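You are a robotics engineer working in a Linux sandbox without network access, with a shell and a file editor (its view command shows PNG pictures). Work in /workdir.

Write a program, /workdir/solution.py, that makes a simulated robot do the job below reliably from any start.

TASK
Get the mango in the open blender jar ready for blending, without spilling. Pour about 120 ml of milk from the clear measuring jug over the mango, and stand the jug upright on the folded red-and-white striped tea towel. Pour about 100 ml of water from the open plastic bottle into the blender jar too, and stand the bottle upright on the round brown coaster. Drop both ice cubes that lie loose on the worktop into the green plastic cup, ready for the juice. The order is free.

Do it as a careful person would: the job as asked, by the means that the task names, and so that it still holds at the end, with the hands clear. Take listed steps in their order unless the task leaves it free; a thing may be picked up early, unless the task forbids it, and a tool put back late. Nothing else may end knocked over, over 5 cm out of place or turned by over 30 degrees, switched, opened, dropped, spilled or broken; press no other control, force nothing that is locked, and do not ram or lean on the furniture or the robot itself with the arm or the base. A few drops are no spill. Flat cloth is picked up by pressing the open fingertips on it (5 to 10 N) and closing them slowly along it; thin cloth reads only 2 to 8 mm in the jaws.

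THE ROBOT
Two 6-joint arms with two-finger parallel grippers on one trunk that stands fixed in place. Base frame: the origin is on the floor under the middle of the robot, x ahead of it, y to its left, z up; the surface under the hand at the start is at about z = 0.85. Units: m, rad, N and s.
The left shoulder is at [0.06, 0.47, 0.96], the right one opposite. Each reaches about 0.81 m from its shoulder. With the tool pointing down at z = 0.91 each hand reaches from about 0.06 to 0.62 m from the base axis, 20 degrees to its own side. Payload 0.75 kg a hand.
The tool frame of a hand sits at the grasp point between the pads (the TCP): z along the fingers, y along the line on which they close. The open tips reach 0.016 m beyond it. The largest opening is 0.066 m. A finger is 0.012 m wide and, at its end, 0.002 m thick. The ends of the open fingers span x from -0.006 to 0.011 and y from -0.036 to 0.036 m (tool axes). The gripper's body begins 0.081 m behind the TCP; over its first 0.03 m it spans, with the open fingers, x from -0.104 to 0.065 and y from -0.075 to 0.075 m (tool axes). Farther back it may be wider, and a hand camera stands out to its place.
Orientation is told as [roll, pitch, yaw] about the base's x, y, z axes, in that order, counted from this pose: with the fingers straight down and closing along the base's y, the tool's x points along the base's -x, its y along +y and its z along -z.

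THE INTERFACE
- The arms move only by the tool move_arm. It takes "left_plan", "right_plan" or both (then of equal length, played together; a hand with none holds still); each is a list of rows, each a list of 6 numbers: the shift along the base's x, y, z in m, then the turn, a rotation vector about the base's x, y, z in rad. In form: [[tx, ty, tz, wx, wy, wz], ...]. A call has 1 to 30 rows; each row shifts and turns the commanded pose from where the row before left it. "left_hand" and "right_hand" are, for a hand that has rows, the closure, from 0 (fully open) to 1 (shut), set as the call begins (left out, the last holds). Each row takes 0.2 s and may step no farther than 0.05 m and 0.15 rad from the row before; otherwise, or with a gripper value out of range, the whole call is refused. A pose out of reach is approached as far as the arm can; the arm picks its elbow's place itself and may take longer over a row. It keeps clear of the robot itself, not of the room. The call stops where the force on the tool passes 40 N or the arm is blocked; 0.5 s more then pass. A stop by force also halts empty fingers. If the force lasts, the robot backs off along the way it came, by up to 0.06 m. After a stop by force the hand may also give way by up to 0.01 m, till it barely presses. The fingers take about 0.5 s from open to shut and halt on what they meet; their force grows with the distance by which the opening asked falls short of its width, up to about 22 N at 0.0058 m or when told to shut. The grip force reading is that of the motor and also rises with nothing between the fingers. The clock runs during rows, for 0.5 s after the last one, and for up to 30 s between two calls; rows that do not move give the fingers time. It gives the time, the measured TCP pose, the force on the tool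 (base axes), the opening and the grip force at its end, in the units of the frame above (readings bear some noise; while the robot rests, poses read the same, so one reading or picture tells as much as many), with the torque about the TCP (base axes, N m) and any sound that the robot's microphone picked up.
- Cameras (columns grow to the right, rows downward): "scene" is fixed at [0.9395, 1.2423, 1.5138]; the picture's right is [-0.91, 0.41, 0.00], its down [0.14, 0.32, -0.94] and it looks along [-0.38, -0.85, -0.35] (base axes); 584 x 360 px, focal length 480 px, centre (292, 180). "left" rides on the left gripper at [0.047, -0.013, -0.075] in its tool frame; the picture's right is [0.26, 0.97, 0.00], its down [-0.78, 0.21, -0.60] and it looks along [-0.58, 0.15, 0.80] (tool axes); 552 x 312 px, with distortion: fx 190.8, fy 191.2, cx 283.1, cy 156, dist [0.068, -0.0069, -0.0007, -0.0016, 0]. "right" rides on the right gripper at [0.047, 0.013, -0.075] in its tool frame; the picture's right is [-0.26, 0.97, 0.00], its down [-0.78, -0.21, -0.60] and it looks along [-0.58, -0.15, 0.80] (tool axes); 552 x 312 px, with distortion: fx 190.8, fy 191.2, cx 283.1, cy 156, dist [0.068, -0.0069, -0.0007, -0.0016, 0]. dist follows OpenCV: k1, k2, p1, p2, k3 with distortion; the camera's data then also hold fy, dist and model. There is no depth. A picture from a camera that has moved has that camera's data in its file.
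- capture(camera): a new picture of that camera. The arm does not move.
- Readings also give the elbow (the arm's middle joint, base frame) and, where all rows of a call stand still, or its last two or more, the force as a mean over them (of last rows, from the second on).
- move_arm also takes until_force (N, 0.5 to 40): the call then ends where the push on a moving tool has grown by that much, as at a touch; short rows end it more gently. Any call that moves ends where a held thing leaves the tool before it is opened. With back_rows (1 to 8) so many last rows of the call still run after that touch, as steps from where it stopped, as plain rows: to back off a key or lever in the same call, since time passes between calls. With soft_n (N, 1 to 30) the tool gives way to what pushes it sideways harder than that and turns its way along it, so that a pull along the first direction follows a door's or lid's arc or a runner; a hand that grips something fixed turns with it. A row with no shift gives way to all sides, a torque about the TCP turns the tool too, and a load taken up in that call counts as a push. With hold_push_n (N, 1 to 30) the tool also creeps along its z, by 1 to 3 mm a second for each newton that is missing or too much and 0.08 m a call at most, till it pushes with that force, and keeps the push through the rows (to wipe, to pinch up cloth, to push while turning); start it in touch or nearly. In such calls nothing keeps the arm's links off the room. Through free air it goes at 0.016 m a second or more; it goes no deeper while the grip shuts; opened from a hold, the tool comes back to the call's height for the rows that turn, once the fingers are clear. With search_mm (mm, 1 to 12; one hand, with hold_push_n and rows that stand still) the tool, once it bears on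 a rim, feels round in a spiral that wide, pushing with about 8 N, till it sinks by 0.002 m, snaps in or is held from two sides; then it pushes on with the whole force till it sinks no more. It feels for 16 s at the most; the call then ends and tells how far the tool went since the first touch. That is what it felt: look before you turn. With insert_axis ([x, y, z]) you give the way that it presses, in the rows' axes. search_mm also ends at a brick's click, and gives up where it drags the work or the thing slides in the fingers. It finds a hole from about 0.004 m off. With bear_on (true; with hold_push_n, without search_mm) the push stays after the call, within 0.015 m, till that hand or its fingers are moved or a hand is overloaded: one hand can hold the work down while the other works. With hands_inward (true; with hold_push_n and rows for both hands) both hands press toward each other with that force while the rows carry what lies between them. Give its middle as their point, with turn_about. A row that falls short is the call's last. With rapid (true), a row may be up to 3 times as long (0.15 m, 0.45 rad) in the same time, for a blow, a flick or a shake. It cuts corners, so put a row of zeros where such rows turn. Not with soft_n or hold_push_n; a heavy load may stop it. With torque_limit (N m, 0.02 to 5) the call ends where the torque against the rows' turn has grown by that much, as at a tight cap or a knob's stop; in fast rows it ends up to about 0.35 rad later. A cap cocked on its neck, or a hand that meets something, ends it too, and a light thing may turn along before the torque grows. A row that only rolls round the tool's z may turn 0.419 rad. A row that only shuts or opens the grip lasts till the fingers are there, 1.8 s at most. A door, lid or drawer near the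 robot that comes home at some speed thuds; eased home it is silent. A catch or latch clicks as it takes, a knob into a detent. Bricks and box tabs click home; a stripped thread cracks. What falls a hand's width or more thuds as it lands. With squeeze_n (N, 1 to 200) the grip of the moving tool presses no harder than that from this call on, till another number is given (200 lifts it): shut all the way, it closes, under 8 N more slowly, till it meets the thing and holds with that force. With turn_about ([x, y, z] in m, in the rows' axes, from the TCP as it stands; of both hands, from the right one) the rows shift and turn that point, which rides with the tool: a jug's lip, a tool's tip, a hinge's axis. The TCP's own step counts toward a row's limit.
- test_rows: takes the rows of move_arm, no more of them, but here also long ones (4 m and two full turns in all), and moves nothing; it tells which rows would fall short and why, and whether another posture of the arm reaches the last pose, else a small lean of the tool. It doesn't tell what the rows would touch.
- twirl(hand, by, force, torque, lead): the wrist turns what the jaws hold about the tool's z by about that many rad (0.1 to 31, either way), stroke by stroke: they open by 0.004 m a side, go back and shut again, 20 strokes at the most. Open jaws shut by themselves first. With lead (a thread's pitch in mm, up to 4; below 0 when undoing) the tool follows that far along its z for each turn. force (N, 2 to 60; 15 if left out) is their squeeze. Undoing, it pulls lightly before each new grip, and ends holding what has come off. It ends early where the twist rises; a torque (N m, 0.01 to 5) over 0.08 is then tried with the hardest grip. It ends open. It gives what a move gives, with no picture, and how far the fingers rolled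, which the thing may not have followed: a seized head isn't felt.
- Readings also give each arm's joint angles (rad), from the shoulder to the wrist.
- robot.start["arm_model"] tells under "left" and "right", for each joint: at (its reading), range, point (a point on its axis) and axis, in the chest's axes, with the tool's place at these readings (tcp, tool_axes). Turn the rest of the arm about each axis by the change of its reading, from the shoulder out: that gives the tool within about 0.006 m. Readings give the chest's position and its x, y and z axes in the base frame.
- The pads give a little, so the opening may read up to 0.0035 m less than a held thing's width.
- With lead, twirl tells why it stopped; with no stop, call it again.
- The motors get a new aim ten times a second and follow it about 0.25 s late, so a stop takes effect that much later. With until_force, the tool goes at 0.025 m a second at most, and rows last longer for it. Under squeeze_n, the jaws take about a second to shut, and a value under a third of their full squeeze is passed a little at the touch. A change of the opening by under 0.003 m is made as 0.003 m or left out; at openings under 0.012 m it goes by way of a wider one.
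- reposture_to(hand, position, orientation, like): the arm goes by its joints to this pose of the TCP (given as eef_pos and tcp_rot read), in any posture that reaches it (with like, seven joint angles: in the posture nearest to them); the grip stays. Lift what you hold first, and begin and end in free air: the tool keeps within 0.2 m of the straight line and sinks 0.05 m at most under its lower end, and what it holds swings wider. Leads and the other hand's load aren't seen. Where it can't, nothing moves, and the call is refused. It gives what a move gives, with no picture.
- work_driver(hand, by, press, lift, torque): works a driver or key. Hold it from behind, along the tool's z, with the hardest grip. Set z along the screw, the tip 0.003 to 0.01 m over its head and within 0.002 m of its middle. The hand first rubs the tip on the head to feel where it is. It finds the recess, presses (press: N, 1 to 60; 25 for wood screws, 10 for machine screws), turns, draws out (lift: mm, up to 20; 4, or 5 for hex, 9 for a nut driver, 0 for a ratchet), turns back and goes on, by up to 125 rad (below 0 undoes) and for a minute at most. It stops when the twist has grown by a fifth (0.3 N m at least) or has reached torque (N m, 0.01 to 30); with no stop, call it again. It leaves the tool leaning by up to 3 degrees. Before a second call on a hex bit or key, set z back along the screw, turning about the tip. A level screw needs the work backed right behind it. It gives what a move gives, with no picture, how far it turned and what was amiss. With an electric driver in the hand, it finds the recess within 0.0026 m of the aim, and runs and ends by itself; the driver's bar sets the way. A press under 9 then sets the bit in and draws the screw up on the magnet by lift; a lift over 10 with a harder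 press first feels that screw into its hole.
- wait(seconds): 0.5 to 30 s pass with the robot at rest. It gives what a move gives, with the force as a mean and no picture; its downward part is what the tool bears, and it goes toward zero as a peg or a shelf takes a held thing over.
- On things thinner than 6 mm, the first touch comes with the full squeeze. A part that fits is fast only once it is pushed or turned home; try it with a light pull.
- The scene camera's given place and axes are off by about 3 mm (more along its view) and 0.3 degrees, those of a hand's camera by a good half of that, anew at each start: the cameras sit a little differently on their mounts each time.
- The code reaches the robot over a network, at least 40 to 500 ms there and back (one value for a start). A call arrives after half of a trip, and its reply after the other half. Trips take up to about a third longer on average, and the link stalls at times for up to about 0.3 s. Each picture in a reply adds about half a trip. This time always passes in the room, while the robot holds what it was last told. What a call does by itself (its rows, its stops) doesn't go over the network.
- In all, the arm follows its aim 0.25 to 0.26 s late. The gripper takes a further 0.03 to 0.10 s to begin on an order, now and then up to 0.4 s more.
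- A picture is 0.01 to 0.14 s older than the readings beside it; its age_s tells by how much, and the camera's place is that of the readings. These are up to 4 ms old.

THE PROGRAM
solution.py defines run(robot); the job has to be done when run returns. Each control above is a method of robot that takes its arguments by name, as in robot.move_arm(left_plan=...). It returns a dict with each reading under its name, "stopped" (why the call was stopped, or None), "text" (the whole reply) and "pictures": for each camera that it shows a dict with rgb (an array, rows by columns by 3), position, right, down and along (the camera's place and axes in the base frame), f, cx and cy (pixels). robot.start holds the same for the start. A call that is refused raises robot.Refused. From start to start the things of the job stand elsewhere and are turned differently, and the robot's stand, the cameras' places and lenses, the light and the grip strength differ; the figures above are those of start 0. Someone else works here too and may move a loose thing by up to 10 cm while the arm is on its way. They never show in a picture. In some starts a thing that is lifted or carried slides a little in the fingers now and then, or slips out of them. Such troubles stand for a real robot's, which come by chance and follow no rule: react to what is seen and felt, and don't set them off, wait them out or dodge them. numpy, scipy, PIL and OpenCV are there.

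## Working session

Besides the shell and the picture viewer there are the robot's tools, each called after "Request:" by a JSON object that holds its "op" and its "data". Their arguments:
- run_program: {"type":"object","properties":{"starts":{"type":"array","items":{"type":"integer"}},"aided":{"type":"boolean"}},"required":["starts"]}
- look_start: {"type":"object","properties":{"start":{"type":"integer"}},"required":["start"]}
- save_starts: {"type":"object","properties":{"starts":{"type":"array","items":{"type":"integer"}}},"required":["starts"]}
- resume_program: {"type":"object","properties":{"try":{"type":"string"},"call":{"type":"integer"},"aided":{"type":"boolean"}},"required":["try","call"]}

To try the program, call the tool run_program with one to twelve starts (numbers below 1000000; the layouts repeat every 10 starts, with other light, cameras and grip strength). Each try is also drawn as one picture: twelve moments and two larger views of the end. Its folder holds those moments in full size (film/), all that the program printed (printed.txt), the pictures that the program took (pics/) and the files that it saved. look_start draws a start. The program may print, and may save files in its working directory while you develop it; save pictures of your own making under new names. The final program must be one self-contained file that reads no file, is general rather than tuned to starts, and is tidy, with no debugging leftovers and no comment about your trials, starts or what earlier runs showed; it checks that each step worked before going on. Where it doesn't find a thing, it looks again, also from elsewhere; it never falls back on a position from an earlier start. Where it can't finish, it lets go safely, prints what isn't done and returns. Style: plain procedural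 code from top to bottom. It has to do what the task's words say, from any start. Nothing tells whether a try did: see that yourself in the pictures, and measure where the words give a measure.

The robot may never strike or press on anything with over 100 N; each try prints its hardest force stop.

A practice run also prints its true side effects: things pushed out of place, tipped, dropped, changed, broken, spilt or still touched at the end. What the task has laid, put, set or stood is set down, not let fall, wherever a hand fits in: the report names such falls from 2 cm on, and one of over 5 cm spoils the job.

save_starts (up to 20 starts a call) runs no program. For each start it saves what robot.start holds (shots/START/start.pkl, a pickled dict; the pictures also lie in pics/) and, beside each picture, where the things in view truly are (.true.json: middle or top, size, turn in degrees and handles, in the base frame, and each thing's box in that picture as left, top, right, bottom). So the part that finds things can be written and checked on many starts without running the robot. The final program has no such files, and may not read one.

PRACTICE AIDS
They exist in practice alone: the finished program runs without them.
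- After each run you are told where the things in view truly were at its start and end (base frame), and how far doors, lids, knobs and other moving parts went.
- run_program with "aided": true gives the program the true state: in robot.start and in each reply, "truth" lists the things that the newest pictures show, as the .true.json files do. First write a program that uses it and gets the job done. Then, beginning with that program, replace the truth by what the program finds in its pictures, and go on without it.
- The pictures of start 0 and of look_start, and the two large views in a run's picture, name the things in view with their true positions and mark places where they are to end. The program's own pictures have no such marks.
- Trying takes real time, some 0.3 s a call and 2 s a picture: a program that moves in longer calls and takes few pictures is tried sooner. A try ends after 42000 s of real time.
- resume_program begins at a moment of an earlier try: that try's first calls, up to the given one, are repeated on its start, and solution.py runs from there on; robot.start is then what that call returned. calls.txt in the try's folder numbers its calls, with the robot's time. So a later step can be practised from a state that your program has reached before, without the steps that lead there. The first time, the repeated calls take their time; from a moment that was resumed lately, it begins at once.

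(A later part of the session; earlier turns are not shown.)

```bash
cd /workdir/dev/src && cat 30_motion.py 40_see.py
```

```text
# ---------------------------------------------------------------- moving

def note(reply):
    """Takes over the readings of a reply, and checks that the hands still hold what they should."""
    for hand, arm in arms.items():
        arm.update(q=read_joints(reply, hand), width=reply[hand + "_grip_width"], time=reply["time_s"])
    for hand, arm in arms.items():
        load = arm["load"]
        if load and arm["width"] < HOLDS[kind_of(load["name"])][2]:
            p, R = tool_pose(hand)
            things[load["name"]]["at"] = np.r_[(p + R @ load["foot"])[:2], TABLE]
            arm["load"] = None
            raise Trouble(f"the {load['name']} slipped from the fingers")
    return reply


def look(robot, hand):
    return make_view(robot.capture(camera=hand)["pictures"][hand], hand)


def hop(robot, hand, q, splits=3):
    """Turns all joints evenly to this true posture, in halves where the robot refuses it or stops short."""
    read = q - arms[hand]["error"][:6]
    p, R = forward(hand, read)[:2]
    try:
        note(robot.reposture_to(hand=hand, position=p.tolist(), orientation=to_rpy(R).tolist(),
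                                like=np.insert(read, 2, 0).tolist()))
    except robot.Refused:
        pass
    reached, axes = forward(hand, arms[hand]["q"])[:2]
    if np.linalg.norm(reached - p) > 0.04 or np.linalg.norm(turn_vector(axes @ R.T)) > 0.1:
        if splits == 0:
            raise Trouble(f"the {hand} arm was held up")
        hop(robot, hand, (true_joints(hand) + q) / 2, splits - 1)
        hop(robot, hand, q, splits - 1)


def travel(robot, hand, options, purpose):
    """Goes to the first pose of the first option to which there is a safe way, and gives that option."""
    for option in options[:6]:
        route = find_route(hand, option["path"][0])
        if route:
            for q in route:
                hop(robot, hand, q)
            return option
    raise Trouble(f"the {hand} arm finds no safe way to {purpose}")


def follow(robot, hand, poses, rest=1, **options):
    """Leads the true TCP through these poses, one to a row, and gives the last reply."""
    path = joint_path(hand, poses, true_joints(hand))
    if path is None:
        raise Trouble(f"the {hand} arm can't reach that far")
    read = [forward(hand, q)[:2] for q in [arms[hand]["q"]] + [q - arms[hand]["error"][:6] for q in path]]
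    rows = [np.r_[b[0] - a[0], turn_vector(b[1] @ a[1].T)].tolist() for a, b in zip(read, read[1:])]
    rows += [[0.0] * 6] * rest
    for k in range(0, len(rows), 30):
        reply = note(robot.move_arm(**{hand + "_plan": rows[k:k + 30]}, **options))
        if reply["stopped"]:
            break
    return reply


def move(robot, hand, pose, step=0.02, swing=0.07, **options):
    return follow(robot, hand, line(tool_pose(hand), pose, step, swing), **options)


def settle(robot, hand, pose, tolerance=0.002, tries=3):
    """Takes up what the joints' friction and sag have left between the tool and this pose."""
    for _ in range(tries):
        p, R = tool_pose(hand)
        if np.linalg.norm(p - pose[0]) < tolerance and np.linalg.norm(turn_vector(R @ pose[1].T)) < 8 * tolerance:
            break
        move(robot, hand, pose)


def grip(robot, hand, width, rows=4, **options):
    closure = float(np.clip(1 - width / OPEN, 0, 1))
    return note(robot.move_arm(**{hand + "_plan": [[0.0] * 6] * rows, hand + "_hand": closure}, **options))


# ---------------------------------------------------------------- finding things in pictures

def solid(*rings):
    return np.vstack([ring(radius, height, 36) for height, radius in rings])


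def box(side, low, high):
    return np.array(list(product((-side / 2, side / 2), (-side / 2, side / 2), (low, high))))


# What each thing looks like: convex parts, each with its colour and the height up to which its outline counts.
LOOKS = {"coaster": [("cork", solid((0.001, 0.05), (0.006, 0.05)), 1)],
         "towel": [("red", box(0.157, 0.003, 0.014), 1)],
         "cup": [("green", solid(*CUP), 1)],
         "jar": [("cream", solid((0.034, 0.047), (0.105, 0.053)), 0.09), ("black", solid((0, 0.049), (0.033, 0.049)), 0.03)],
         "jug": [("cream", solid((0.004, 0.049), (0.025, 0.05)), 0.012), ("line", solid((0.145, 0.0608)), 1)],
         "bottle": [("blue", solid((0.196, 0.0155), (0.2, 0.0155)), 1), ("blue", solid((0.057, 0.032), (0.1, 0.032)), 0.06)],
         "ice": [("icy", box(0.0225, 0, 0.0225), 1)]}
CONVINCING = {"coaster": 0.25, "towel": 0.15, "cup": 0.15, "jar": 0.2, "jug": 0.2, "bottle": 0.15, "ice": 0.12}
# Rows of level and ml for the jar; the mango takes up part of the room below 0.15 m.
JAR_SCALE = np.array([[0.0863, -98], [0.1063, 0], [0.1207, 70], [0.1351, 164], [0.1465, 246], [0.15, 277], [0.2, 780]])


def ramp(values, low, high):
    return np.clip((values - low) / (high - low), 0, 1)


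def colours(view):
    """How much each pixel looks like each colour, judged against the white worktop; NaN under the fingers."""
    if "colours" not in view:
        rgb = np.log(cv2.GaussianBlur(view["rgb"].astype(np.float32), (0, 0), 0.6) + 4)
        dim, bright = np.percentile(rgb[..., 2], [60, 92])
        rgb -= np.median(rgb[(rgb[..., 2] >= dim) & (rgb[..., 2] <= bright)], axis=0)
        red, blue, light = rgb[..., 0] - rgb[..., 1], rgb[..., 2] - rgb[..., 1], rgb[..., 1]
        pale = ndimage.binary_erosion((np.hypot(red, blue) < 0.11) & (light > -0.55), iterations=2)
        maps = {
            "cork": ramp(red, 0.07, 0.19) * ramp(red, 0.45, 0.33) * ramp(blue, -0.12, -0.28) * ramp(blue, -0.7, -0.5),
            "red": ndimage.grey_closing(ramp(red, 0.15, 0.45) * ramp(blue, -0.35, -0.2), 9),
            "green": ramp(red, -0.1, -0.4) * ramp(blue, -0.1, -0.35),
            "cream": ramp(blue, -0.04, -0.14) * ramp(red, 0.18, 0.12) * ramp(red, -0.1, -0.03) * ramp(light, -1, -0.7),
            "black": ramp(light, -0.5, -1.1) * ramp(np.hypot(red, blue), 0.35, 0.2),
            "blue": ramp(blue - red, 0.06, 0.28) * ramp(blue, 0, 0.08),
            "icy": np.where(pale, 12 * (blue - red) - 5 * light, np.float32(np.nan)),
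            "line": ramp(ndimage.black_tophat(light, 7), 0.02, 0.2),
            "mark": ramp(ndimage.white_tophat(cv2.GaussianBlur(red, (0, 0), 0.6), 7), 0.01, 0.06),
            "light": light}
        covered = ndimage.binary_dilation(arms[view["hand"]]["fingers"], iterations=4)
        view["colours"] = {name: np.where(covered, np.float32(np.nan), m) for name, m in maps.items()}
    return view["colours"]


def sample(view, image, points):
    """The image's values where this table of points shows; NaN outside it."""
    pixels = project(view, points).astype(np.float32)
    return cv2.remap(image, pixels[..., 0], pixels[..., 1], cv2.INTER_LINEAR, borderValue=(np.nan,) * 4)


def outline(eye, body):
    """Points along a convex body's outline as this eye sees it, and the outward direction at each."""
    ahead = unit(body.mean(0) - eye)
    across = unit(np.cross(ahead, [0.6, 0.48, 0.64]))
    flat = (body - eye) @ np.c_[across, np.cross(ahead, across)] / ((body - eye) @ ahead)[:, None]
    corners = cv2.convexHull(flat.astype(np.float32), returnPoints=False).ravel()
    loop = body[np.r_[corners, corners[0]]]
    length = np.r_[0, np.linalg.norm(np.diff(loop, axis=0), axis=1).cumsum()]
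    points = np.array([np.interp(np.linspace(0, length[-1], 48, endpoint=False), length, c) for c in loop.T]).T
    return points, unit(np.cross(np.roll(points, -1, 0) - np.roll(points, 1, 0), points - eye))


def likeness(views, kind, at, heading, shifts, reach):
    """For each shift of the thing, how fully its colours end at its outline: up to 1."""
    weights, total = [np.linalg.norm(view["t"] - at) ** -2 for view in views], np.zeros(len(shifts))
    offsets = reach * np.array([-1, -0.65, -0.3, 0.3, 0.65, 1])[:, None, None]
    for colour, body, top in LOOKS[kind]:
        steps, shown = 0, 0
        for view, weight in zip(views, weights):
            points, out = outline(view["t"], at + body @ rot_z(heading).T)
            across = (points + offsets * out)[:, points[:, 2] < at[2] + top]
            if across.size:
                values = sample(view, colours(view)[colour], across.reshape(-1, 3) + shifts[:, None])
                inner, outer = values.reshape(len(shifts), 2, 3, -1).max(2).swapaxes(0, 1)
                step = np.sort(np.nan_to_num(np.clip(inner - outer, -1, 1)))
                steps += weight * (step[:, :24] if kind == "ice" else step).mean(1)  # Faint ice has to show all round.
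                shown += weight * np.isfinite(sample(view, colours(view)["light"], across)).mean()
        total += steps / max(shown, 0.7 * max(weights))
    return total / len(LOOKS[kind])


def grid(xs, ys):
    return np.stack(np.meshgrid(xs, ys, 0.0, indexing="ij"), -1)[:, :, 0]


def in_view(views, point):
    return [v for v in views if (np.abs(project(v, point) - v["K"][:2, 2]) < v["K"][:2, 2] + 10).all()]


def spout_heading(views, at):
    """Where the jug's spout points, from the bulge of its rim and the red marks of its scale; and how clear that is."""
    headings, beside = np.radians(np.arange(360))[:, None], np.radians(np.arange(-16, 17, 4))
    marks = np.array([0.036, 0.067, 0.095, 0.121])
    signs = [("line", 1, beside, 0.0585 + 0.0125 * np.exp(-(beside / 0.345) ** 2), 0.145),
             ("line", -1, beside, 0.0585, 0.145),
             ("mark", 1, 1.66, np.interp(marks, *JUG.T), marks),
             ("mark", -1, 1.66, np.interp(marks, *JUG.T), marks - 0.014)]
    score = 0
    for colour, sign, angle, radius, height in signs:
        points = at + np.stack(np.broadcast_arrays(radius * np.cos(headings + angle), radius * np.sin(headings + angle), height), -1)
        values = np.array([sample(view, colours(view)[colour], points) for view in views])
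        weights = np.isfinite(values) / np.array([np.linalg.norm(view["t"] - at) for view in views])[:, None, None] ** 2
        usual = np.nansum(values * weights) / (weights.sum() + 1e-6)
        score += sign * (np.nansum((values - usual) * weights, 0) / (weights.sum(0) + 3)).mean(1)
    score = ndimage.gaussian_filter1d(score, 1.5, mode="wrap")
    best = score.argmax()
    return headings[best, 0], score[best] - np.roll(score, -best)[20:-20].max()


def fit(views, kind, at):
    """Shifts and turns the thing, in ever finer steps, to where it best fits the views."""
    views, heading = in_view(views, at + LOOKS[kind][0][1].mean(0)), 0.0
    if not views:
        return {"at": at, "heading": heading, "score": 0.0}
    for step, swing in ((0.005, 0.39), (0.002, 0.15), (0.0007, 0.06)):
        step *= {"ice": 0.6, "towel": 2}.get(kind, 1)
        shifts = step * grid(range(-4, 5), range(-4, 5)).reshape(-1, 3)
        headings = heading + swing * np.arange(-2, 3) if kind in ("towel", "ice") else [0.0]
        scores = np.array([likeness(views, kind, at, h, shifts, 0.0015 + step) for h in headings])
        i, j = np.unravel_index(scores.argmax(), scores.shape)
        at, heading = at + shifts[j], headings[i]
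    return {"at": at, "heading": heading, "score": likeness(views, kind, at, heading, np.zeros((1, 3)), 0.005)[0]}


def blur(values, sigma):
    """Gaussian means that leave out NaNs, and the share of numbers in each."""
    share = ndimage.gaussian_filter(np.isfinite(values).astype(np.float32), sigma)
    return ndimage.gaussian_filter(np.nan_to_num(values), sigma) / (share + 1e-3), share


def likely_places(views, kind, floor, most):
    """The places on this grid where patches of the thing's colours and size stand out most."""
    votes = 1
    for colour, body, _ in LOOKS[kind][:1 if kind == "jug" else 2]:
        size, total, shown = np.abs(body[:, 0]).max() / (floor[1, 0, 0] - floor[0, 0, 0]), 0, 1
        for view in views:
            values = sample(view, colours(view)[colour], floor + body.mean(0))
            (centre, share), (around, wider) = blur(values, 0.55 * size), blur(values, 1.3 * size)
            weight = ramp(np.minimum(share, wider + 0.15), 0.6, 0.95) * (0.35 / np.linalg.norm(floor - view["t"], axis=2)) ** 2
            total, shown = total + weight * np.clip(centre - around, -0.5, 0.5), shown + weight
        vote = total / shown  # What runs on sideways, like the worktop's edge, is no patch.
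        votes = votes * np.maximum(vote - ndimage.grey_opening(np.maximum(vote, 0), (1, int(4 * size))), 0)
    peaks = (votes == ndimage.maximum_filter(votes, 7)) & (votes > 0)
    return floor[peaks][np.argsort(-votes[peaks])[:most]]


def search(views, name, middle, span, most=3):
    """Fits of a thing that stands within these spans of the middle and not within another, the best first."""
    kind, floor = kind_of(name), middle + grid(*[np.arange(-s, s, 0.005) for s in span])
    others = [(t["at"], FOOT[kind_of(n)] + FOOT[kind] - 0.012) for n, t in things.items()
              if n != name and n not in held() and abs(t["at"][2] - middle[2]) < 0.002]
    fits = [fit(views, kind, at) for at in likely_places(views, kind, floor, most)]
    return sorted((f for f in fits if all(np.linalg.norm(f["at"] - at) > room for at, room in others)),
                  key=lambda f: -f["score"])


def is_in_place(view, name, refine=True):
    """Whether the view shows the thing where it was last seen."""
    thing, kind = things[name], kind_of(name)
    found = fit([view], kind, thing["at"])
    if found["score"] < CONVINCING[kind] or np.linalg.norm(found["at"] - thing["at"]) > 0.015:
        return False
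    if refine:
        thing["at"] = found["at"]
    return True


def recognise(views, name, with_spout=False):
    """Searches the views for a thing that may have been moved; notes its place and tells whether that is sure."""
    thing, kind = things[name], kind_of(name)
    fits = [f for f in search(views, name, thing["at"], (0.14, 0.14)) if f["score"] > CONVINCING[kind]]
    if not fits:
        return False
    found, sure = fits[0], len(views) > 1 or np.linalg.norm(fits[0]["at"] - thing["at"]) < 0.015
    if kind in ("jar", "jug"):
        found["heading"] = thing["heading"]
    if with_spout:
        found["heading"], clearness = spout_heading(views, found["at"])
        sure = sure and clearness > 0.3 and (len(views) > 1 or abs(wrap(found["heading"] - thing["heading"])) < 0.1)
    thing.update(found)
    return sure


def jar_level(view):
    """How high the liquid stands in the jar, read off its edge on the near wall."""
    at, heights = things["jar"]["at"], np.arange(0.08, 0.2, 0.00025)
    around = np.array([level(heading_of(view["t"] - at) + a) for a in np.linspace(-0.6, 0.6, 41)])
    points = at + (np.interp(heights, *JAR.T)[:, None, None] - 0.003) * around + heights[:, None, None] * UP
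    wall = sample(view, cv2.cvtColor(view["rgb"].astype(np.float32) / 255, cv2.COLOR_RGB2Lab), points)
    wall = ndimage.gaussian_filter(np.nan_to_num(wall), (1, 1, 0))
    change = np.median(np.linalg.norm(wall[24:] - ndimage.uniform_filter1d(wall, 24, axis=0)[:-24], axis=2), axis=1)
    edges = np.flatnonzero(change[40:] > max(0.25 * change[40:].max(), 3.5 * np.median(change[:40]), 2.5))
    if len(edges) == 0:
        raise Trouble("the level in the jar can't be seen")
    near = slice(edges[0] + 32, edges[0] + 50)
    rise = np.maximum.accumulate(change[near])
    return np.interp(rise[-1] / 2, rise, heights[24:][near])


def known_heights(views, points, seen):
    """The coaster's height for features that lie on it, NaN for all others."""
    on_cork = np.zeros(len(points))
    for k, view in enumerate(views):
        rows = seen[seen[:, 0] == k]
        if len(rows):
            rays = np.c_[rows[:, 2:], np.ones(len(rows))] @ view["R"].T
            on_cork[rows[:, 1].astype(int)] += sample(view, colours(view)["cork"], view["t"] + rays[None])[0] > 0.7
    return np.where((on_cork >= 2) & (np.abs(points[:, 2] - TABLE) < 0.025), TABLE + HEIGHT["coaster"], np.nan)
```

```bash
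cd /workdir/dev/src && cat 60_options.py 70_skills.py
```

```text
# ---------------------------------------------------------------- ways to grasp, pour, watch and set down

HANDLE_RADIUS = 0.0965
ROUND = np.radians(np.arange(0, 360, 10))


def skin_of(name):
    """Points on a thing's surface, in its own axes."""
    if name == "jug":
        rings = [ring(np.interp(z, *JUG.T), z, 16) for z in np.linspace(0, 0.145, 6)]
        return np.vstack(rings + [[[0.07, 0, 0.145], [-0.103, 0, 0.135], [-0.103, 0, 0.03]]])
    if name == "bottle":
        return np.vstack([ring(np.interp(z, *BOTTLE.T), z, 8) for z in (0, 0.035, 0.07, 0.1, 0.135, 0.165, 0.19, 0.213)])
    return np.vstack([ring(0.016, z, 6) for z in (0, 0.023)])


def set_load(hand, name, foot, axes):
    """Notes how a thing with this foot and these axes sits in the hand."""
    p, R = tool_pose(hand)
    skin = (foot - p + skin_of(name) @ axes.T) @ R
    arms[hand]["load"] = {"name": name, "liquid": name in ("jug", "bottle"), "foot": R.T @ (foot - p), "axes": R.T @ axes,
                          "skin": np.c_[skin, np.zeros(len(skin))], "width": arms[hand]["width"]}


def holding_pose(load, foot, axes):
    """The tool's pose that gives the held thing this foot and these axes."""
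    R = axes @ load["axes"].T
    return foot - R @ load["foot"], R


def grasp_options(name):
    """Ways to bring the open fingers round a thing."""
    at, own = things[name]["at"], things[name]["heading"]
    options = []
    if name == "bottle":  # The jaws barely span it, so they slide down over its shoulder.
        for heading, pitch in product(ROUND, (15, 20, 25)):
            R, p = tool_axes(heading, np.radians(pitch)), at + 0.078 * UP + 0.019 * level(heading)
            peek = p + 0.12 * UP - 0.1 * level(heading), tool_axes(heading, np.radians(48))
            options.append({"cost": 0.02 * abs(pitch - 20), "poses": [peek, (p + 0.11 * UP, R), (p, R)]})
    elif name == "jug":  # One finger goes inside the handle's hook, so that the jug can't swing.
        for side, pitch in product((-1, 1), (15, 20, 25, 30)):
            R, p = tool_axes(own + side * np.pi / 2, np.radians(pitch)), at + 0.087 * UP - HANDLE_RADIUS * level(own)
            for back in (0.075, 0.05):
                options.append({"cost": 0.02 * abs(pitch - 20) + 10 * (0.075 - back), "poses": [(p - back * R[:, 2], R), (p, R)]})
    else:
        for quarter, askew, pitch, lean in product(range(4), np.linspace(-0.5, 0.5, 5), range(42, 103, 12), (-0.25, 0, 0.25)):
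            heading = own + quarter * np.pi / 2 + askew
            R = turn(lean * level(heading)) @ tool_axes(heading, np.radians(pitch))
            p = at + 0.012 * UP - 0.007 * R[:, 2]
            poses = [(p - 0.075 * R[:, 2] + 0.012 * R[:, 0], R), (p - 0.04 * R[:, 2], R), (p, R)]
            options.append({"cost": 0.01 * abs(90 - pitch) + 2 * abs(askew) + 3 * abs(lean), "poses": poses})
    return options


def pouring_pose(load, heading, twist, tilt):
    """The vessel tipped toward this heading, its lip just clear of the jar; it is over the jar from 45 degrees on."""
    lip = [0.07, 0, 0.145] if load["name"] == "jug" else 0.012 * level(-twist) + 0.213 * UP
    axes = turn(tilt * level(heading + np.pi / 2)) @ rot_z(heading + twist)
    back = np.interp(np.degrees(tilt), [10, 45], [0.08, 0.015]) * level(heading)
    p, R = holding_pose(load, -back - axes @ lip, axes)
    balls = hand_balls(load, load["width"])
    c, radius = p + balls[:, :3] @ R.T, balls[:, 3]
    beside = np.maximum(np.linalg.norm(c[:, :2], axis=1) - radius - 0.075, 0) * np.interp(np.degrees(tilt), [10, 45], [0, 1.5])
    return things["jar"]["at"] + p + (JAR[-1, 0] + 0.024 + (radius - c[:, 2] - beside).max()) * UP, R


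def pouring_options(load):
    if load["name"] == "jug":
        twists = [(t, 0.002 * t * t) for t in (-20, -10, 0, 10, 20)]
    else:
        across = np.degrees(heading_of(load["axes"][1]))
        twists = [(half - across + t, 0.0005 * t * t) for half in (0, 180) for t in (-15, 0, 15)]
    return [{"cost": cost, "heading": heading, "twist": np.radians(twist),
             "poses": [pouring_pose(load, heading, np.radians(twist), tilt) for tilt in np.radians([10, 28, 45, 60, 75, 92])]}
            for heading, (twist, cost) in product(ROUND, twists)]


def viewing_pose(hand, target, heading, dip, distance, above=0.3):
    """The tool's pose in which its camera looks down on the target, and sees it by this angle above the tool's axis."""
    R = tool_axes(heading, dip + above)
    return target - distance * (np.cos(dip) * level(heading) - np.sin(dip) * UP) - R @ (arms[hand]["mount"][0] * [1, 0, 1]), R


def is_hidden(eye, targets, room):
    """Whether something stands between the eye and any of these points."""
    c, posts = np.vstack([np.linspace(eye, target, 25) for target in targets]), room["posts"]
    in_post = (cdist(c[:, :2], posts[:, :2]) < posts[:, 2]) & (c[:, 2:] < posts[:, 3])
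    return in_post.any() or (cdist(c, room["balls"][:, :3]) < room["balls"][:, 3] + 0.01).any()


def viewing_options(hand, kind, at, room, earlier):
    """Poses from which this hand's camera has a free view of a thing, unlike the earlier views."""
    options, nearest = [], 0.22 + 0.4 * HEIGHT[kind] + 0.5 * FOOT[kind]
    best_dip = 45 if kind in ("bottle", "jar") else 70
    for heading, dip, farther in product(ROUND[::2], (25, 35, 45, 60, 75), (0, 0.07, 0.16, 0.26)):
        p, R = viewing_pose(hand, at + HEIGHT[kind] / 2 * UP, heading, np.radians(dip), nearest + farther)
        eye = p + R @ arms[hand]["mount"][0]
        hidden = np.mean([is_hidden(eye, [point], room) for point in at + ring(FOOT[kind], 0.005, 6)])
        alike = sum(max(0.15 - np.linalg.norm(eye - view["t"]), 0) for view in earlier)
        if hidden < 0.4:
            options.append({"cost": 0.012 * abs(dip - best_dip) + 4 * farther + 4 * hidden + 15 * alike, "poses": [(p, R)]})
    return options


def watching_options(hand, room):
    """Poses from which this hand's camera has a free view of the level in the jar."""
    at, options = things["jar"]["at"], []
    for heading, dip, distance in product(ROUND, (8, 16, 24), (0.2, 0.25)):
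        p, R = viewing_pose(hand, at + 0.125 * UP, heading, np.radians(dip), distance, 0.55)
        wall = [at + z * UP - 0.066 * level(heading + a) for z in (0.085, 0.15) for a in (-0.5, 0, 0.5)]
        eye = p + R @ arms[hand]["mount"][0]
        if not is_hidden(eye, wall, room):
            foot_hidden = is_hidden(eye, [at + 0.02 * UP - 0.066 * level(heading)], room)
            options.append({"cost": 0.03 * dip + 6 * distance + foot_hidden, "poses": [(p, R)]})
    return options


def standing_options(load, foot):
    options = []
    for heading in ROUND:
        p, R = holding_pose(load, foot, rot_z(heading))
        if load["name"] == "bottle":
            away = [p + 0.12 * UP, p + 0.13 * UP - 0.09 * level(heading_of(R[:, 2]))]
        else:
            away = [p - 0.07 * R[:, 2]]
        options.append({"cost": 0, "foot": foot, "poses": [(point, R) for point in [p + 0.07 * UP, p] + away]})
    return options


def dropping_options(load):
    """Ways to bring the held cube just inside the cup's rim."""
    cube, options = load["foot"] + 0.012 * load["axes"][:, 2], []
    for heading, pitch in product(ROUND[::2], (90, 78, 66, 56)):
        R = tool_axes(heading, np.radians(pitch))
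        p = things["cup"]["at"] + (CUP[-1, 0] - 0.006) * UP - R @ cube
        poses = [(p + 0.08 * UP + 0.035 * R[:, 0], R), (p + 0.04 * UP, R), (p, R)]
        options.append({"cost": 0.012 * (90 - pitch), "poses": poses})
    return options



# ---------------------------------------------------------------- looking round

# Postures in which either hand's camera shows the worktop from all sides, from well above all that stands on it.
SURVEY = np.array([[0.40, -0.45, 1.74, -0.03, 1.94, -0.31], [0.01, 0.14, 1.12, 0.16, 2.11, -1.34],
                   [0.48, 0.15, 1.17, -0.26, 1.43, -0.08], [0.51, -0.21, 1.29, 0.20, 1.75, 0.76],
                   [1.27, -0.14, 1.53, -0.26, 1.92, 0.70], [0.85, 0.20, 1.07, 0.11, 1.65, -0.43],
                   [1.15, 0.14, 0.94, 0.11, 1.79, 0.67], [1.17, 0.45, 0.73, 0.15, 1.49, 0.85]])
# Corners of the crowded parts of the worktop, counted from the jar: both sides, behind it, and along the wall.
CROWDED = np.array([[[-0.25, -1, 0], [1, -0.45, 0.05]], [[0.02, -1, 0], [1, -0.42, 0.13]],
                    [[0.075, -0.01, 0], [1, 1, 0.16]], [[0.31, -1, 0], [1, 1, 0.3]]])
WORKTOP = np.array([0.47, 0, TABLE])


def go_home(robot, hand):
    goal = arms[hand]["home"] + arms[hand]["error"][:6]
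    if np.abs(true_joints(hand) - goal).max() > 0.1:
        travel(robot, hand, [{"path": [goal]}], "its rest")


def survey(robot):
    """Calibrates the arms and finds the things of the job, with a second round of pictures if one is missing."""
    views = [make_view(robot.start["pictures"][hand], hand) for hand in arms]
    names = ("jar", "cup", "coaster", "towel", "bottle", "jug")
    for offset in (0, [-0.12, 0, -0.05, 0, -0.1, 0.4]):
        for hand, arm in arms.items():
            for posture in SURVEY + offset:
                hop(robot, hand, posture + arm["error"][:6])
                views.append(look(robot, hand))
            hop(robot, hand, arm["home"] + arm["error"][:6])
        calibrate(views)
        things.clear()
        for name in names:
            fits = search(views, name, WORKTOP, (0.3, 0.6), 2)
            if fits and fits[0]["score"] > CONVINCING[name]:
                things[name] = fits[0]
        if len(things) == len(names):
            break
    if "jar" in things:
        things["jar"]["heading"] = -np.pi / 2
        keep_out[:] = things["jar"]["at"] + CROWDED
    if "jug" in things:
        things["jug"]["heading"] = spout_heading(views, things["jug"]["at"])[0]
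    note_ice(search(views, "ice", WORKTOP - [0.08, 0, 0], (0.2, 0.45), 8))


def note_ice(fits):
    """Notes the convincing ones among these fits as ice cubes, unless they are known already."""
    for found in fits:
        if found["score"] > CONVINCING["ice"] and all(np.linalg.norm(found["at"] - things[n]["at"]) > 0.02 for n in cubes()):
            things[next(name for name in map("ice cube {}".format, count(1)) if name not in things)] = found


def view_of(robot, hand, name, at=None, earlier=()):
    """Takes the hand to where it sees a thing well, or else a place where it may be, and gives the picture."""
    at = things[name]["at"] if at is None else at
    options = viewing_options(hand, kind_of(name), at, surroundings(hand, name), earlier)
    travel(robot, hand, choose(hand, options, surroundings(hand), OPEN, 0.035), f"a view of the {name}")
    return look(robot, hand)


def locate(robot, hand, name, with_spout=False):
    """Looks at a thing afresh, from more sides where one view leaves a doubt."""
    views = []
    for _ in range(5):
        views.append(view_of(robot, hand, name, earlier=views))
        if recognise(views[-3:], name, with_spout):
            return
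    raise Trouble(f"the {name} isn't found")


def search_for_ice(robot):
    """Looks over the worktop from near by, part by part, till an ice cube shows."""
    for x, y in product((-0.16, 0), (0.1, 0.28, 0.46, -0.08, -0.26)):
        spot, hand = WORKTOP + [x, y, 0], "left" if y > 0 else "right"
        go_home(robot, OTHER[hand])
        with suppress(Trouble):
            note_ice(search([view_of(robot, hand, "ice", spot)], "ice", spot, (0.13, 0.13), 4))
        if cubes():
            return
    raise Trouble("no ice cube is found")


# ---------------------------------------------------------------- taking and putting down

def pass_through(robot, hand, poses):
    for pose in poses:
        move(robot, hand, pose, 0.015)
        settle(robot, hand, pose)


def grasps(hand, name):
    return choose(hand, grasp_options(name), surroundings(hand, name), HOLDS[kind_of(name)][0], -0.004)


def pick_up(robot, hand, name):
    """Finds a thing, checks from close by that it is still there, grasps it and lifts it a little."""
    opening, squeeze, least, greatest = HOLDS[kind_of(name)]
    for _ in range(4):
        go_home(robot, OTHER[hand])
        locate(robot, hand, name, with_spout=name == "jug")
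        planned, way = things[name]["at"], travel(robot, hand, grasps(hand, name), f"the {name}")
        view = view_of(robot, OTHER[hand], name) if name == "jug" else look(robot, hand)
        if not is_in_place(view, name, refine=view["hand"] == hand):
            recognise([view], name)
            continue
        poses = [(p + things[name]["at"] - planned, R) for p, R in way["poses"]]
        grip(robot, hand, opening, rows=1)
        pass_through(robot, hand, poses[1:])
        grip(robot, hand, 0, rows=6, squeeze_n=squeeze)
        if least < arms[hand]["width"] < greatest:
            set_load(hand, name, things[name]["at"], rot_z(things[name]["heading"]))
            p, R = tool_pose(hand)
            return pass_through(robot, hand, [(p + 0.04 * UP, R)])
        grip(robot, hand, opening)
        pass_through(robot, hand, poses[-2::-1])
        grip(robot, hand, OPEN)
    raise Trouble(f"the {name} can't be grasped")


def lower_to_touch(robot, hand, pose):
    """Lowers the load toward this pose in short steps, till something bears it."""
    move(robot, hand, (pose[0] + 0.04 * UP, pose[1]), 0.01)
    heights, pushes = [tool_pose(hand)[0][2]], []
    while heights[-1] > pose[0][2] - 0.03 and len(heights) < 25:
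        reply = note(robot.move_arm(**{hand + "_plan": [[0, 0, -0.004, 0, 0, 0], [0.0] * 6]}))
        heights.append(tool_pose(hand)[0][2])
        pushes.append(reply[hand + "_force"][2])
        if len(pushes) > 2:
            last, both = heights[-2] - heights[-1], heights[-3] - heights[-1]
            if both < 0.003 or last < 0.002 and pushes[-1] > np.median(pushes) + 5:
                return True
    return False


def set_down(robot, hand, way):
    """Stands the held thing below where it hovers, lets go and draws the hand away."""
    load = arms[hand]["load"]
    settle(robot, hand, way["poses"][0])
    if not lower_to_touch(robot, hand, way["poses"][1]):
        pass_through(robot, hand, way["poses"][:1])
        raise Trouble(f"nothing bears the {load['name']}")
    grip(robot, hand, HOLDS[kind_of(load["name"])][0])
    p, R = tool_pose(hand)
    things[load["name"]].update(at=way["foot"], heading=heading_of(R @ load["axes"][:, 0]))
    arms[hand]["load"] = None
    for point, _ in way["poses"][2:]:
        move(robot, hand, (point + p - way["poses"][1][0], R), 0.012)
    grip(robot, hand, OPEN)


def stand_on(robot, hand, mat):
    """Stands the held vessel on the middle of a mat, which the other hand watches."""
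    watcher, load = OTHER[hand], arms[hand]["load"]
    for _ in range(4):
        go_home(robot, watcher)
        options = standing_options(load, things[mat]["at"] + HEIGHT[mat] * UP)
        way = travel(robot, hand, choose(hand, options, surroundings(hand), load["width"]), f"the {mat}")
        if is_in_place(view_of(robot, watcher, mat), mat, refine=False):
            return set_down(robot, hand, way)
        locate(robot, watcher, mat)
    raise Trouble(f"the {mat} doesn't stay in its place")


def put_back(robot, hand):
    """Stands what the hand holds on the worktop, as near as can be to where it was taken from."""
    load = arms[hand]["load"]
    go_home(robot, OTHER[hand])
    options = [dict(option, cost=20 * np.linalg.norm(shift))
               for shift in grid([0, 0.05], [-0.05, 0, 0.05]).reshape(-1, 3)
               for option in standing_options(load, things[load["name"]]["at"] + shift)]
    set_down(robot, hand, travel(robot, hand, choose(hand, options, surroundings(hand), load["width"]), "a free place"))


def drop_in_cup(robot, hand):
    """Lets the held cube go inside the cup's rim."""
    load = arms[hand]["load"]
    for _ in range(4):
        go_home(robot, OTHER[hand])
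        planned = things["cup"]["at"]
        way = travel(robot, hand, choose(hand, dropping_options(load), surroundings(hand, "cup"), load["width"]), "the cup")
        if is_in_place(look(robot, hand), "cup"):
            poses = [(p + things["cup"]["at"] - planned, R) for p, R in way["poses"]]
            pass_through(robot, hand, poses[1:])
            arms[hand]["load"] = None
            del things[load["name"]]
            grip(robot, hand, 0.034)
            pass_through(robot, hand, poses[-2::-1])
            return grip(robot, hand, OPEN)
        locate(robot, OTHER[hand], "cup")
    raise Trouble("the cup doesn't stay in its place")


# ---------------------------------------------------------------- pouring

# For each vessel, in degrees: a tilt at which nothing runs yet, the steepest, the longest step; and the ml per degree.
TILTS = {"bottle": (68, 102, 2.0, 22), "jug": (46, 88, 3.5, 13)}


def get_ready_to_pour(robot, hand):
    """Brings the vessel above the jar and the other hand to where it sees the level; gives the way to pour."""
    watcher, load = OTHER[hand], arms[hand]["load"]
    for _ in range(3):
        go_home(robot, watcher)
        for way in choose(hand, pouring_options(load), surroundings(hand), load["width"]):
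            room = surroundings(watcher)
            room["balls"] = np.vstack([arm_balls(hand, q, load["width"])[0] for q in way["path"][::2]])
            places = choose(watcher, watching_options(watcher, room), room, OPEN, 0.02)
            if places and find_route(hand, way["path"][0]):
                break
        else:
            raise Trouble(f"there is no room to pour from the {load['name']}")
        travel(robot, hand, [way], "the jar")
        if is_in_place(view_of(robot, watcher, "jar"), "jar", refine=False):
            travel(robot, watcher, places, "a view of the level")
            if is_in_place(look(robot, watcher), "jar"):
                return way
        locate(robot, watcher, "jar")
    raise Trouble("the jar doesn't stay in its place")


def tip(robot, hand, way, start, end, pace, rest=1):
    """Tips the vessel from one tilt to another, by about pace degrees a row."""
    tilts = np.radians(start + (end - start) * eased(int(abs(end - start) / pace) + 2))
    follow(robot, hand, [pouring_pose(arms[hand]["load"], way["heading"], way["twist"], t) for t in tilts], rest)


def pour(robot, job, others):
    """Pours what is still missing of the job's amount and keeps count; others is what the other jobs have added."""
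    hand, watcher = job["hand"], OTHER[job["hand"]]
    way = get_ready_to_pour(robot, hand)
    tilt, steepest, longest, ml_per_degree = TILTS[job["vessel"]]
    height = jar_level(look(robot, watcher))
    bias = np.clip(height - np.interp(others + job["poured"], *JAR_SCALE.T[::-1]), -0.006, 0.006)
    zero = np.interp(height - bias, *JAR_SCALE.T) - job["poured"]

    def measure():
        job["poured"] = float(np.interp(jar_level(look(robot, watcher)) - bias, *JAR_SCALE.T) - zero)

    now = 10
    try:
        while job["poured"] < job["amount"] - 6 and tilt < steepest:
            tip(robot, hand, way, now, tilt, 2.2)
            now, then = tilt, 0.0
            while tilt < steepest:
                before = job["poured"]
                measure()
                rate, then = max(job["poured"] - before, 0) / (arms[hand]["time"] - then), arms[hand]["time"]
                if job["poured"] + 1.8 * rate > job["amount"]:
                    break
                tilt += np.clip(0.55 * (job["amount"] + 8 - job["poured"] - 4 * rate) / ml_per_degree, 0, longest)
                tip(robot, hand, way, now, tilt, 0.7, rest=3)
                now = tilt
            tip(robot, hand, way, now, tilt - 9, 3, rest=8)
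            now = tilt - 9
            measure()
    finally:
        if arms[hand]["load"]:
            tip(robot, hand, way, now, 10, 2.5)
    measure()
    job["tipped fully"] = tilt >= steepest
```

```bash
cd /workdir/dev && cat src/90_main.py devlog.py mk.sh lib.py ed.py; cat /tmp/d1.py; ls
```

```text
# ---------------------------------------------------------------- the job

def need(*names):
    for name in names:
        if name not in things:
            raise Trouble(f"the {name} isn't found")


def is_poured(job):
    return job["poured"] > job["amount"] - 8


def serve(robot, job, others):
    """Pours from one vessel, stands it on its mat and checks how it stands."""
    hand, vessel, mat = job["hand"], job["vessel"], job["mat"]
    need(vessel, mat, "jar")
    if not arms[hand]["load"]:
        pick_up(robot, hand, vessel)
    if not (is_poured(job) or job["tipped fully"]):
        pour(robot, job, others)
    stand_on(robot, hand, mat)
    go_home(robot, OTHER[hand])
    locate(robot, hand, vessel)
    if np.linalg.norm((things[vessel]["at"] - things[mat]["at"])[:2]) > FOOT[mat] - FOOT[vessel]:
        raise Trouble(f"the {vessel} stands off the middle of the {mat}")
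    job["stood"] = True


def ice_effort(hand, name):
    """How hard it is for this hand to take a cube and to reach the cup."""
    load = {"foot": np.zeros(3), "axes": np.eye(3)}
    ways = grasps(hand, name), choose(hand, dropping_options(load), surroundings(hand, "cup"), OPEN)
    return sum(options[0]["cost"] if options else 99 for options in ways)


def fetch_ice(robot):
    """Takes one more cube to the cup."""
    need("cup")
    hand = next((hand for hand in arms if arms[hand]["load"]), None)
    if hand is None:
        if not cubes():
            search_for_ice(robot)
        hand, name = min(product(arms, cubes()), key=lambda pair: ice_effort(*pair))
        try:
            pick_up(robot, hand, name)
        except Trouble:
            del things[name]
            raise
    drop_in_cup(robot, hand)


def persist(robot, step, *arguments):
    """Tries a step up to four times and tells whether it worked; either way it leaves the hands empty if it can."""
    for _ in range(4):
        try:
            step(robot, *arguments)
            return True
        except Trouble as trouble:
            print(f"Trouble: {trouble}.")
            for hand, arm in arms.items():
                if not arm["load"]:
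                    grip(robot, hand, OPEN)
    for hand, arm in arms.items():
        if arm["load"]:
            with suppress(Trouble):
                put_back(robot, hand)
    return False


def run(robot):
    for hand in arms:
        set_up_arm(robot.start, hand)
    jobs = [{"liquid": "water", "amount": 100, "vessel": "bottle", "mat": "coaster", "hand": "left"},
            {"liquid": "milk", "amount": 120, "vessel": "jug", "mat": "towel", "hand": "right"}]
    undone, in_jar = [], 0.0
    persist(robot, survey)
    for job in jobs:
        job.update({"poured": 0.0, "tipped fully": False, "stood": False})
        persist(robot, serve, job, in_jar)
        in_jar += job["poured"]
        print(f"Poured {job['poured']:.0f} ml of {job['liquid']}.")
        if not is_poured(job):
            undone.append(f"pouring {job['amount']} ml of {job['liquid']}")
        if not job["stood"]:
            undone.append(f"standing the {job['vessel']} on the {job['mat']}")
    for cube in ("first", "second"):
        if not persist(robot, fetch_ice):
            undone.append(f"dropping the {cube} ice cube into the cup")
    for hand in arms:
        persist(robot, go_home, hand)
    print("Not done: " + "; ".join(undone) + "." if undone else "Done.")


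# ================================================================ DEV LOGGING
import pickle as _pk, copy as _cp, traceback as _tb, time as _tm
_REC, _TXT, _ST = [], [], {"n": 0, "t": 0, "truth": [], "known": {}}
_NAMES = {'jug': 'measuring jug', 'jar': 'blender jar', 'towel': 'folded tea towel', 'bottle': 'water bottle', 'coaster': 'coaster', 'cup': 'plastic cup', 'ice': 'ice cube'}
def _say(*a): _TXT.append("%3d %6.1f " % (_ST["n"], _ST["t"]) + " ".join(str(x) for x in a))
def _foot(t, k):
    a = np.radians(t['yaw']); at = np.array([*t['centre'][:2], t['foot_top_z'][0]])
    if k == 'jug': a += np.pi; at = at + .0145 * level(a)
    if k == 'jar': at = at - .026 * level(a)
    return at, a
def _err(name, at=None, heading=None):
    k = kind_of(name); T = [_foot(t, k) for t in _ST["truth"] if t['name'] == _NAMES[k]]
    if not T or (at is None and name not in things): return "[no truth]"
    if at is None: at, heading = things[name]["at"], things[name]["heading"]
    p, a = min(T, key=lambda t: np.linalg.norm(t[0][:2] - at[:2])); m = {"jug": 1, "ice": 4, "towel": 4}.get(k)
    return "[err %.0f %.0f%s]" % (*(at - p)[:2] * 1000, " %.0fdeg" % (np.degrees(wrap(m * (heading - a))) / m) if m else "")
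class _Proxy:
    def __init__(s, r): s._r, s.start, s.Refused = r, r.start, r.Refused
    def __getattr__(s, name):
        def call(**k):
            _ST["n"] += 1
            try: r = getattr(s._r, name)(**k)
            except s.Refused as e:
                _say("REFUSED", name, str(e)[:150]); raise
            _ST["t"] = r.get("time_s", _ST["t"])
            if r.get("truth") is not None:
                _ST["truth"] = r["truth"]
                for t in r["truth"]:
                    if t['name'] in ('ice cube', 'mango piece', 'drinking glass', 'mango'): continue
                    old = _ST["known"].get(t['name']); _ST["known"][t['name']] = t
                    if old and not any(_NAMES[kind_of(n)] == t['name'] for n in held()) and np.linalg.norm(np.subtract(old['centre'], t['centre'])) > .004:
                        _say("TRUE MOVE", t['name'], old['centre'], old['yaw'], '->', t['centre'], t['yaw'], t['tilt'])
            if r.get("stopped"): _say("STOPPED", name, r["stopped"])
            for key in r:
                if "sound" in key or "hear" in key: _say("SOUND", r[key])
            _REC.append({"n": _ST["n"], "call": name, "args": k, "reply": {a: b for a, b in r.items() if a != "pictures"},
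                         "load": {h: arms[h].get("load") and {a: b for a, b in arms[h]["load"].items() if a != "skin"} for h in arms}})
            return r
        return call
def _wrap(name, after):
    f = globals()[name]
    def g(*a, **k):
        t0 = _tm.process_time()
        try: r = f(*a, **k)
        except Trouble as e:
            _say("TROUBLE in", name, e); raise
        after(r, _tm.process_time() - t0, *a, **k); return r
    globals()[name] = g
def _looked(v, dt, robot, hand):
    v["n"] = _ST["n"]
    _REC[-1].update(view={a: b for a, b in v.items() if a not in ("colours",)}, things=_cp.deepcopy(things))
def _fitted(r, dt, views, kind, at): _ST.setdefault("fits", []).append("%.2f%s" % (r["score"], _err(kind, r["at"], r["heading"]) if kind != "jug" else _err(kind, r["at"], 0).split(" ")[0] + " " + " ".join(_err(kind, r["at"], 0).split(" ")[1:3]) + "]"))
def _fits(): return " ".join(_ST.pop("fits", []))
_wrap("look", _looked); _wrap("fit", _fitted)
_wrap("calibrate", lambda r, dt, v: _say("calibrated cpu %.1f" % dt, len(r[0]), "points", *[np.degrees(arms[h]["error"][:6]).round(1) for h in arms]))
_wrap("survey", lambda r, dt, robot: (_fits(), _say("surveyed cpu %.1f" % dt, *["\n      %s %s %.2f %s" % (n, t["at"][:2].round(3), t["score"], _serr(n)) for n, t in things.items()])))
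def _serr(n):
    keep = _ST["truth"]; _ST["truth"] = [t for r in _REC for t in r["reply"].get("truth") or []]
    e = _err(n); _ST["truth"] = keep; return e
_wrap("is_in_place", lambda r, dt, v, n, *a, **k: _say("in place?", n, r, _fits()))
_wrap("recognise", lambda r, dt, v, n, *a: _say("recognise", n, len(v), r, _err(n), "of", _fits()))
_wrap("spout_heading", lambda r, dt, v, at: _say("spout %.0f clear %.2f" % (np.degrees(r[0]), r[1])))
def _tilt():
    return [("%.1f" % np.degrees(np.arccos((tool_pose(h)[1] @ arms[h]["load"]["axes"])[2, 2])), [t["tilt"] for t in _ST["truth"] if t["name"] == _NAMES[kind_of(arms[h]["load"]["name"])]]) for h in arms if arms[h]["load"]]
_wrap("jar_level", lambda r, dt, v: _say("level %.1f" % (r * 1000), _tilt()))
_wrap("travel", lambda r, dt, robot, h, o, p: _say(h, "->", p, "cost %.2f gap %.3f" % (r.get("cost", 0), r.get("gap", 0)), r["path"][0].round(1), "cpu %.1f" % dt))
_wrap("grip", lambda r, dt, robot, h, w, **k: _say("grip", h, w, "->", r[h + "_grip_width"], r[h + "_grip_force"]))
_wrap("lower_to_touch", lambda r, dt, robot, h, pose: _say("touch", r, "%.1f mm above plan" % (1000 * (tool_pose(h)[0][2] - pose[0][2])), _tilt()))
_run = run
def run(robot):
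    try: _run(_Proxy(robot))
    except Exception:
        _say(_tb.format_exc()); print(_tb.format_exc()[-600:])
    _say("end cpu %.0f" % _tm.process_time())
    open("log.txt", "w").write("\n".join(_TXT) + "\n")
    _pk.dump({"rec": _REC, "arms": arms, "things": things, "keep_out": keep_out}, open("log.pkl", "wb"))
#!/bin/bash
# mk.sh [extra.py] : dev program = src parts + logging ; mk.sh final : the parts alone
cd /workdir/dev
if [ "$1" == final ]; then cat src/*.py > ../solution.py; else cat src/*.py $1 devlog.py > ../solution.py; fi
python3 -m py_compile ../solution.py
import glob,pickle,sys,time
sys.path.insert(0,"/workdir/dev")
for f in sorted(glob.glob('/workdir/dev/src/*.py')): exec(compile(open(f).read(),f,'exec'))
from tools_sheet import sheet
np.set_printoptions(suppress=True,linewidth=200,precision=4)
def load_survey(path):
    D=pickle.load(open(path,'rb'))
    for h in arms: arms[h].clear(); set_up_arm(D['start'],h)
    views=[];T={}
    for l in D['log']:
        arms[l['h']]['q']=read_joints(l['r'],l['h']);views.append(make_view(l['pic'],l['h']))
        for t in l['truth'] or []: T[(t['name'],tuple(t['centre']))]=t
    return D,views,list(T.values())
def truth(T,n): return [t for t in T if t['name']==n]
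def ortho(v,o,a,b,ra,rb,mm=4,grid=10):
    s=np.arange(ra[0],ra[1],1/mm);t=np.arange(rb[1],rb[0],-1/mm)
    P=np.array(o)+s[None,:,None]*.001*np.array(a)+t[:,None,None]*.001*np.array(b)
    u=project(v,P).astype(np.float32);im=cv2.remap(v['rgb'],u[...,0],u[...,1],cv2.INTER_CUBIC).copy()
    if grid:
      for x in range(-300,300,grid):
        for y in range(-300,300,grid):
            if ra[0]<=x<ra[1] and rb[0]<y<=rb[1]:
                c=(int((x-ra[0])*mm),int((rb[1]-y)*mm));cv2.circle(im,c,2 if x%50==0 and y%50==0 else 1,(255,0,255),-1)
                if x==(ra[0]//grid+1)*grid and y%20==0: cv2.putText(im,str(y),c,0,.4,(200,0,0))
                if y==(rb[0]//grid+1)*grid and x%20==0: cv2.putText(im,str(x),c,0,.4,(200,0,0))
    return im
def unwrap(v,c,rad,zs,angs):
    """rows: heights zs (top first), columns: angles from the direction toward the camera"""
    a0=np.arctan2(*(v['t']-c)[[1,0]]);A=a0+np.radians(angs)[None];Z=np.asarray(zs)[:,None];r=rad(Z)
    P=np.stack([c[0]+r*np.cos(A),c[1]+r*np.sin(A),c[2]+Z+0*A],-1)
    u=project(v,P).astype(np.float32);return cv2.remap(v['rgb'],u[...,0],u[...,1],cv2.INTER_CUBIC)
def load_run(path):
    D=pickle.load(open(path+'/log.pkl','rb'));arms.update(D['arms']);keep_out[:]=D['keep_out']
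    V={r['n']:r for r in D['rec'] if 'view' in r}
    return D,V
def draw(view,kind=None,at=None,heading=0,zoom=2):
    im=cv2.resize(view['rgb'],None,fx=zoom,fy=zoom,interpolation=cv2.INTER_CUBIC)
    if kind:
        for c,body,top in LOOKS[kind]:
            P,_=outline(view['t'],at+body@rot_z(heading).T)
            for p,u in zip(P,project(view,P)):
                cv2.circle(im,tuple(int(x) for x in (u+.5)*zoom),1,(255,0,255) if p[2]<at[2]+top else (0,255,255),-1)
    return im
def save(ims,path,cols=2):
    h,w=ims[0].shape[:2];ims=[cv2.resize(i,(w,h)) for i in ims]+[np.zeros_like(ims[0])]*(-len(ims)%cols)
    cv2.imwrite(path,np.vstack([np.hstack(ims[k:k+cols]) for k in range(0,len(ims),cols)])[...,::-1])
_N={'jug': 'measuring jug', 'jar': 'blender jar', 'towel': 'folded tea towel', 'bottle': 'water bottle', 'coaster': 'coaster', 'cup': 'plastic cup', 'ice': 'ice cube'}
def feet(T,k):
    out=[]
    for t in T or []:
        if t['name']==_N[k]:
            a=np.radians(t['yaw']);at=np.array([*t['centre'][:2],t['foot_top_z'][0]])
            if k=='jug': a+=np.pi;at=at+.0145*level(a)
            if k=='jar': at=at-.026*level(a)
            out.append((at,a))
    return out
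def sub(f,*pairs):
    s=open(f).read()
    for a,b in pairs:
        assert s.count(a)==1,(f,a,s.count(a))
        s=s.replace(a,b)
    open(f,'w').write(s)
def cut(f,a,b,new):
    s=open(f).read();i=s.index(a);j=s.index(b,i) if b else len(s)
    open(f,'w').write(s[:i]+new+s[j:])
import sys;sys.path.insert(0,'/workdir/dev')
import fake,types,glob,pickle,numpy as np
np.set_printoptions(suppress=True,linewidth=200,precision=3)
def mk(s):
    S=types.ModuleType('s')
    for f in sorted(glob.glob('/workdir/dev/src/*.py')): exec(compile(open(f).read(),f,'exec'),S.__dict__)
    th=fake.layout(s,S);st=pickle.load(open(f'/workdir/shots/{s%10}/start.pkl','rb'))
    for h in S.arms:S.set_up_arm(st,h)
    S.things.update(th);S.keep_out[:]=th['jar']['at']+S.CROWDED
    return S
if __name__=='__main__':
  for s in range(10):
    S=mk(s);print(s,{k:(t['at'][:2].round(2).tolist(),round(np.degrees(t['heading']))) for k,t in S.things.items()})
  S=mk(7)
  for o in S.grasp_options('jug'):
    print(round(o['cost'],2),[[q.round(1) for q in S.solutions('right',*p) if S.in_range('right',q)] for p in o['poses']])
ba.py
cache.py
cam.py
chk.py
devcal.py
devcal_extra.py
devlog.py
ed.py
fake.py
kin.py
layouts.pkl
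lib.py
mk.sh
mkcal.py
p1.py
p2.py
p3.py
p4.py
p5.py
p6.py
probe_cal.py
probe_survey.py
sfm.py
src
survey_def.py
surveys.pkl
t1.py
t2.py
t3.py
t_cal.py
t_see.py
tools_sheet.py
```

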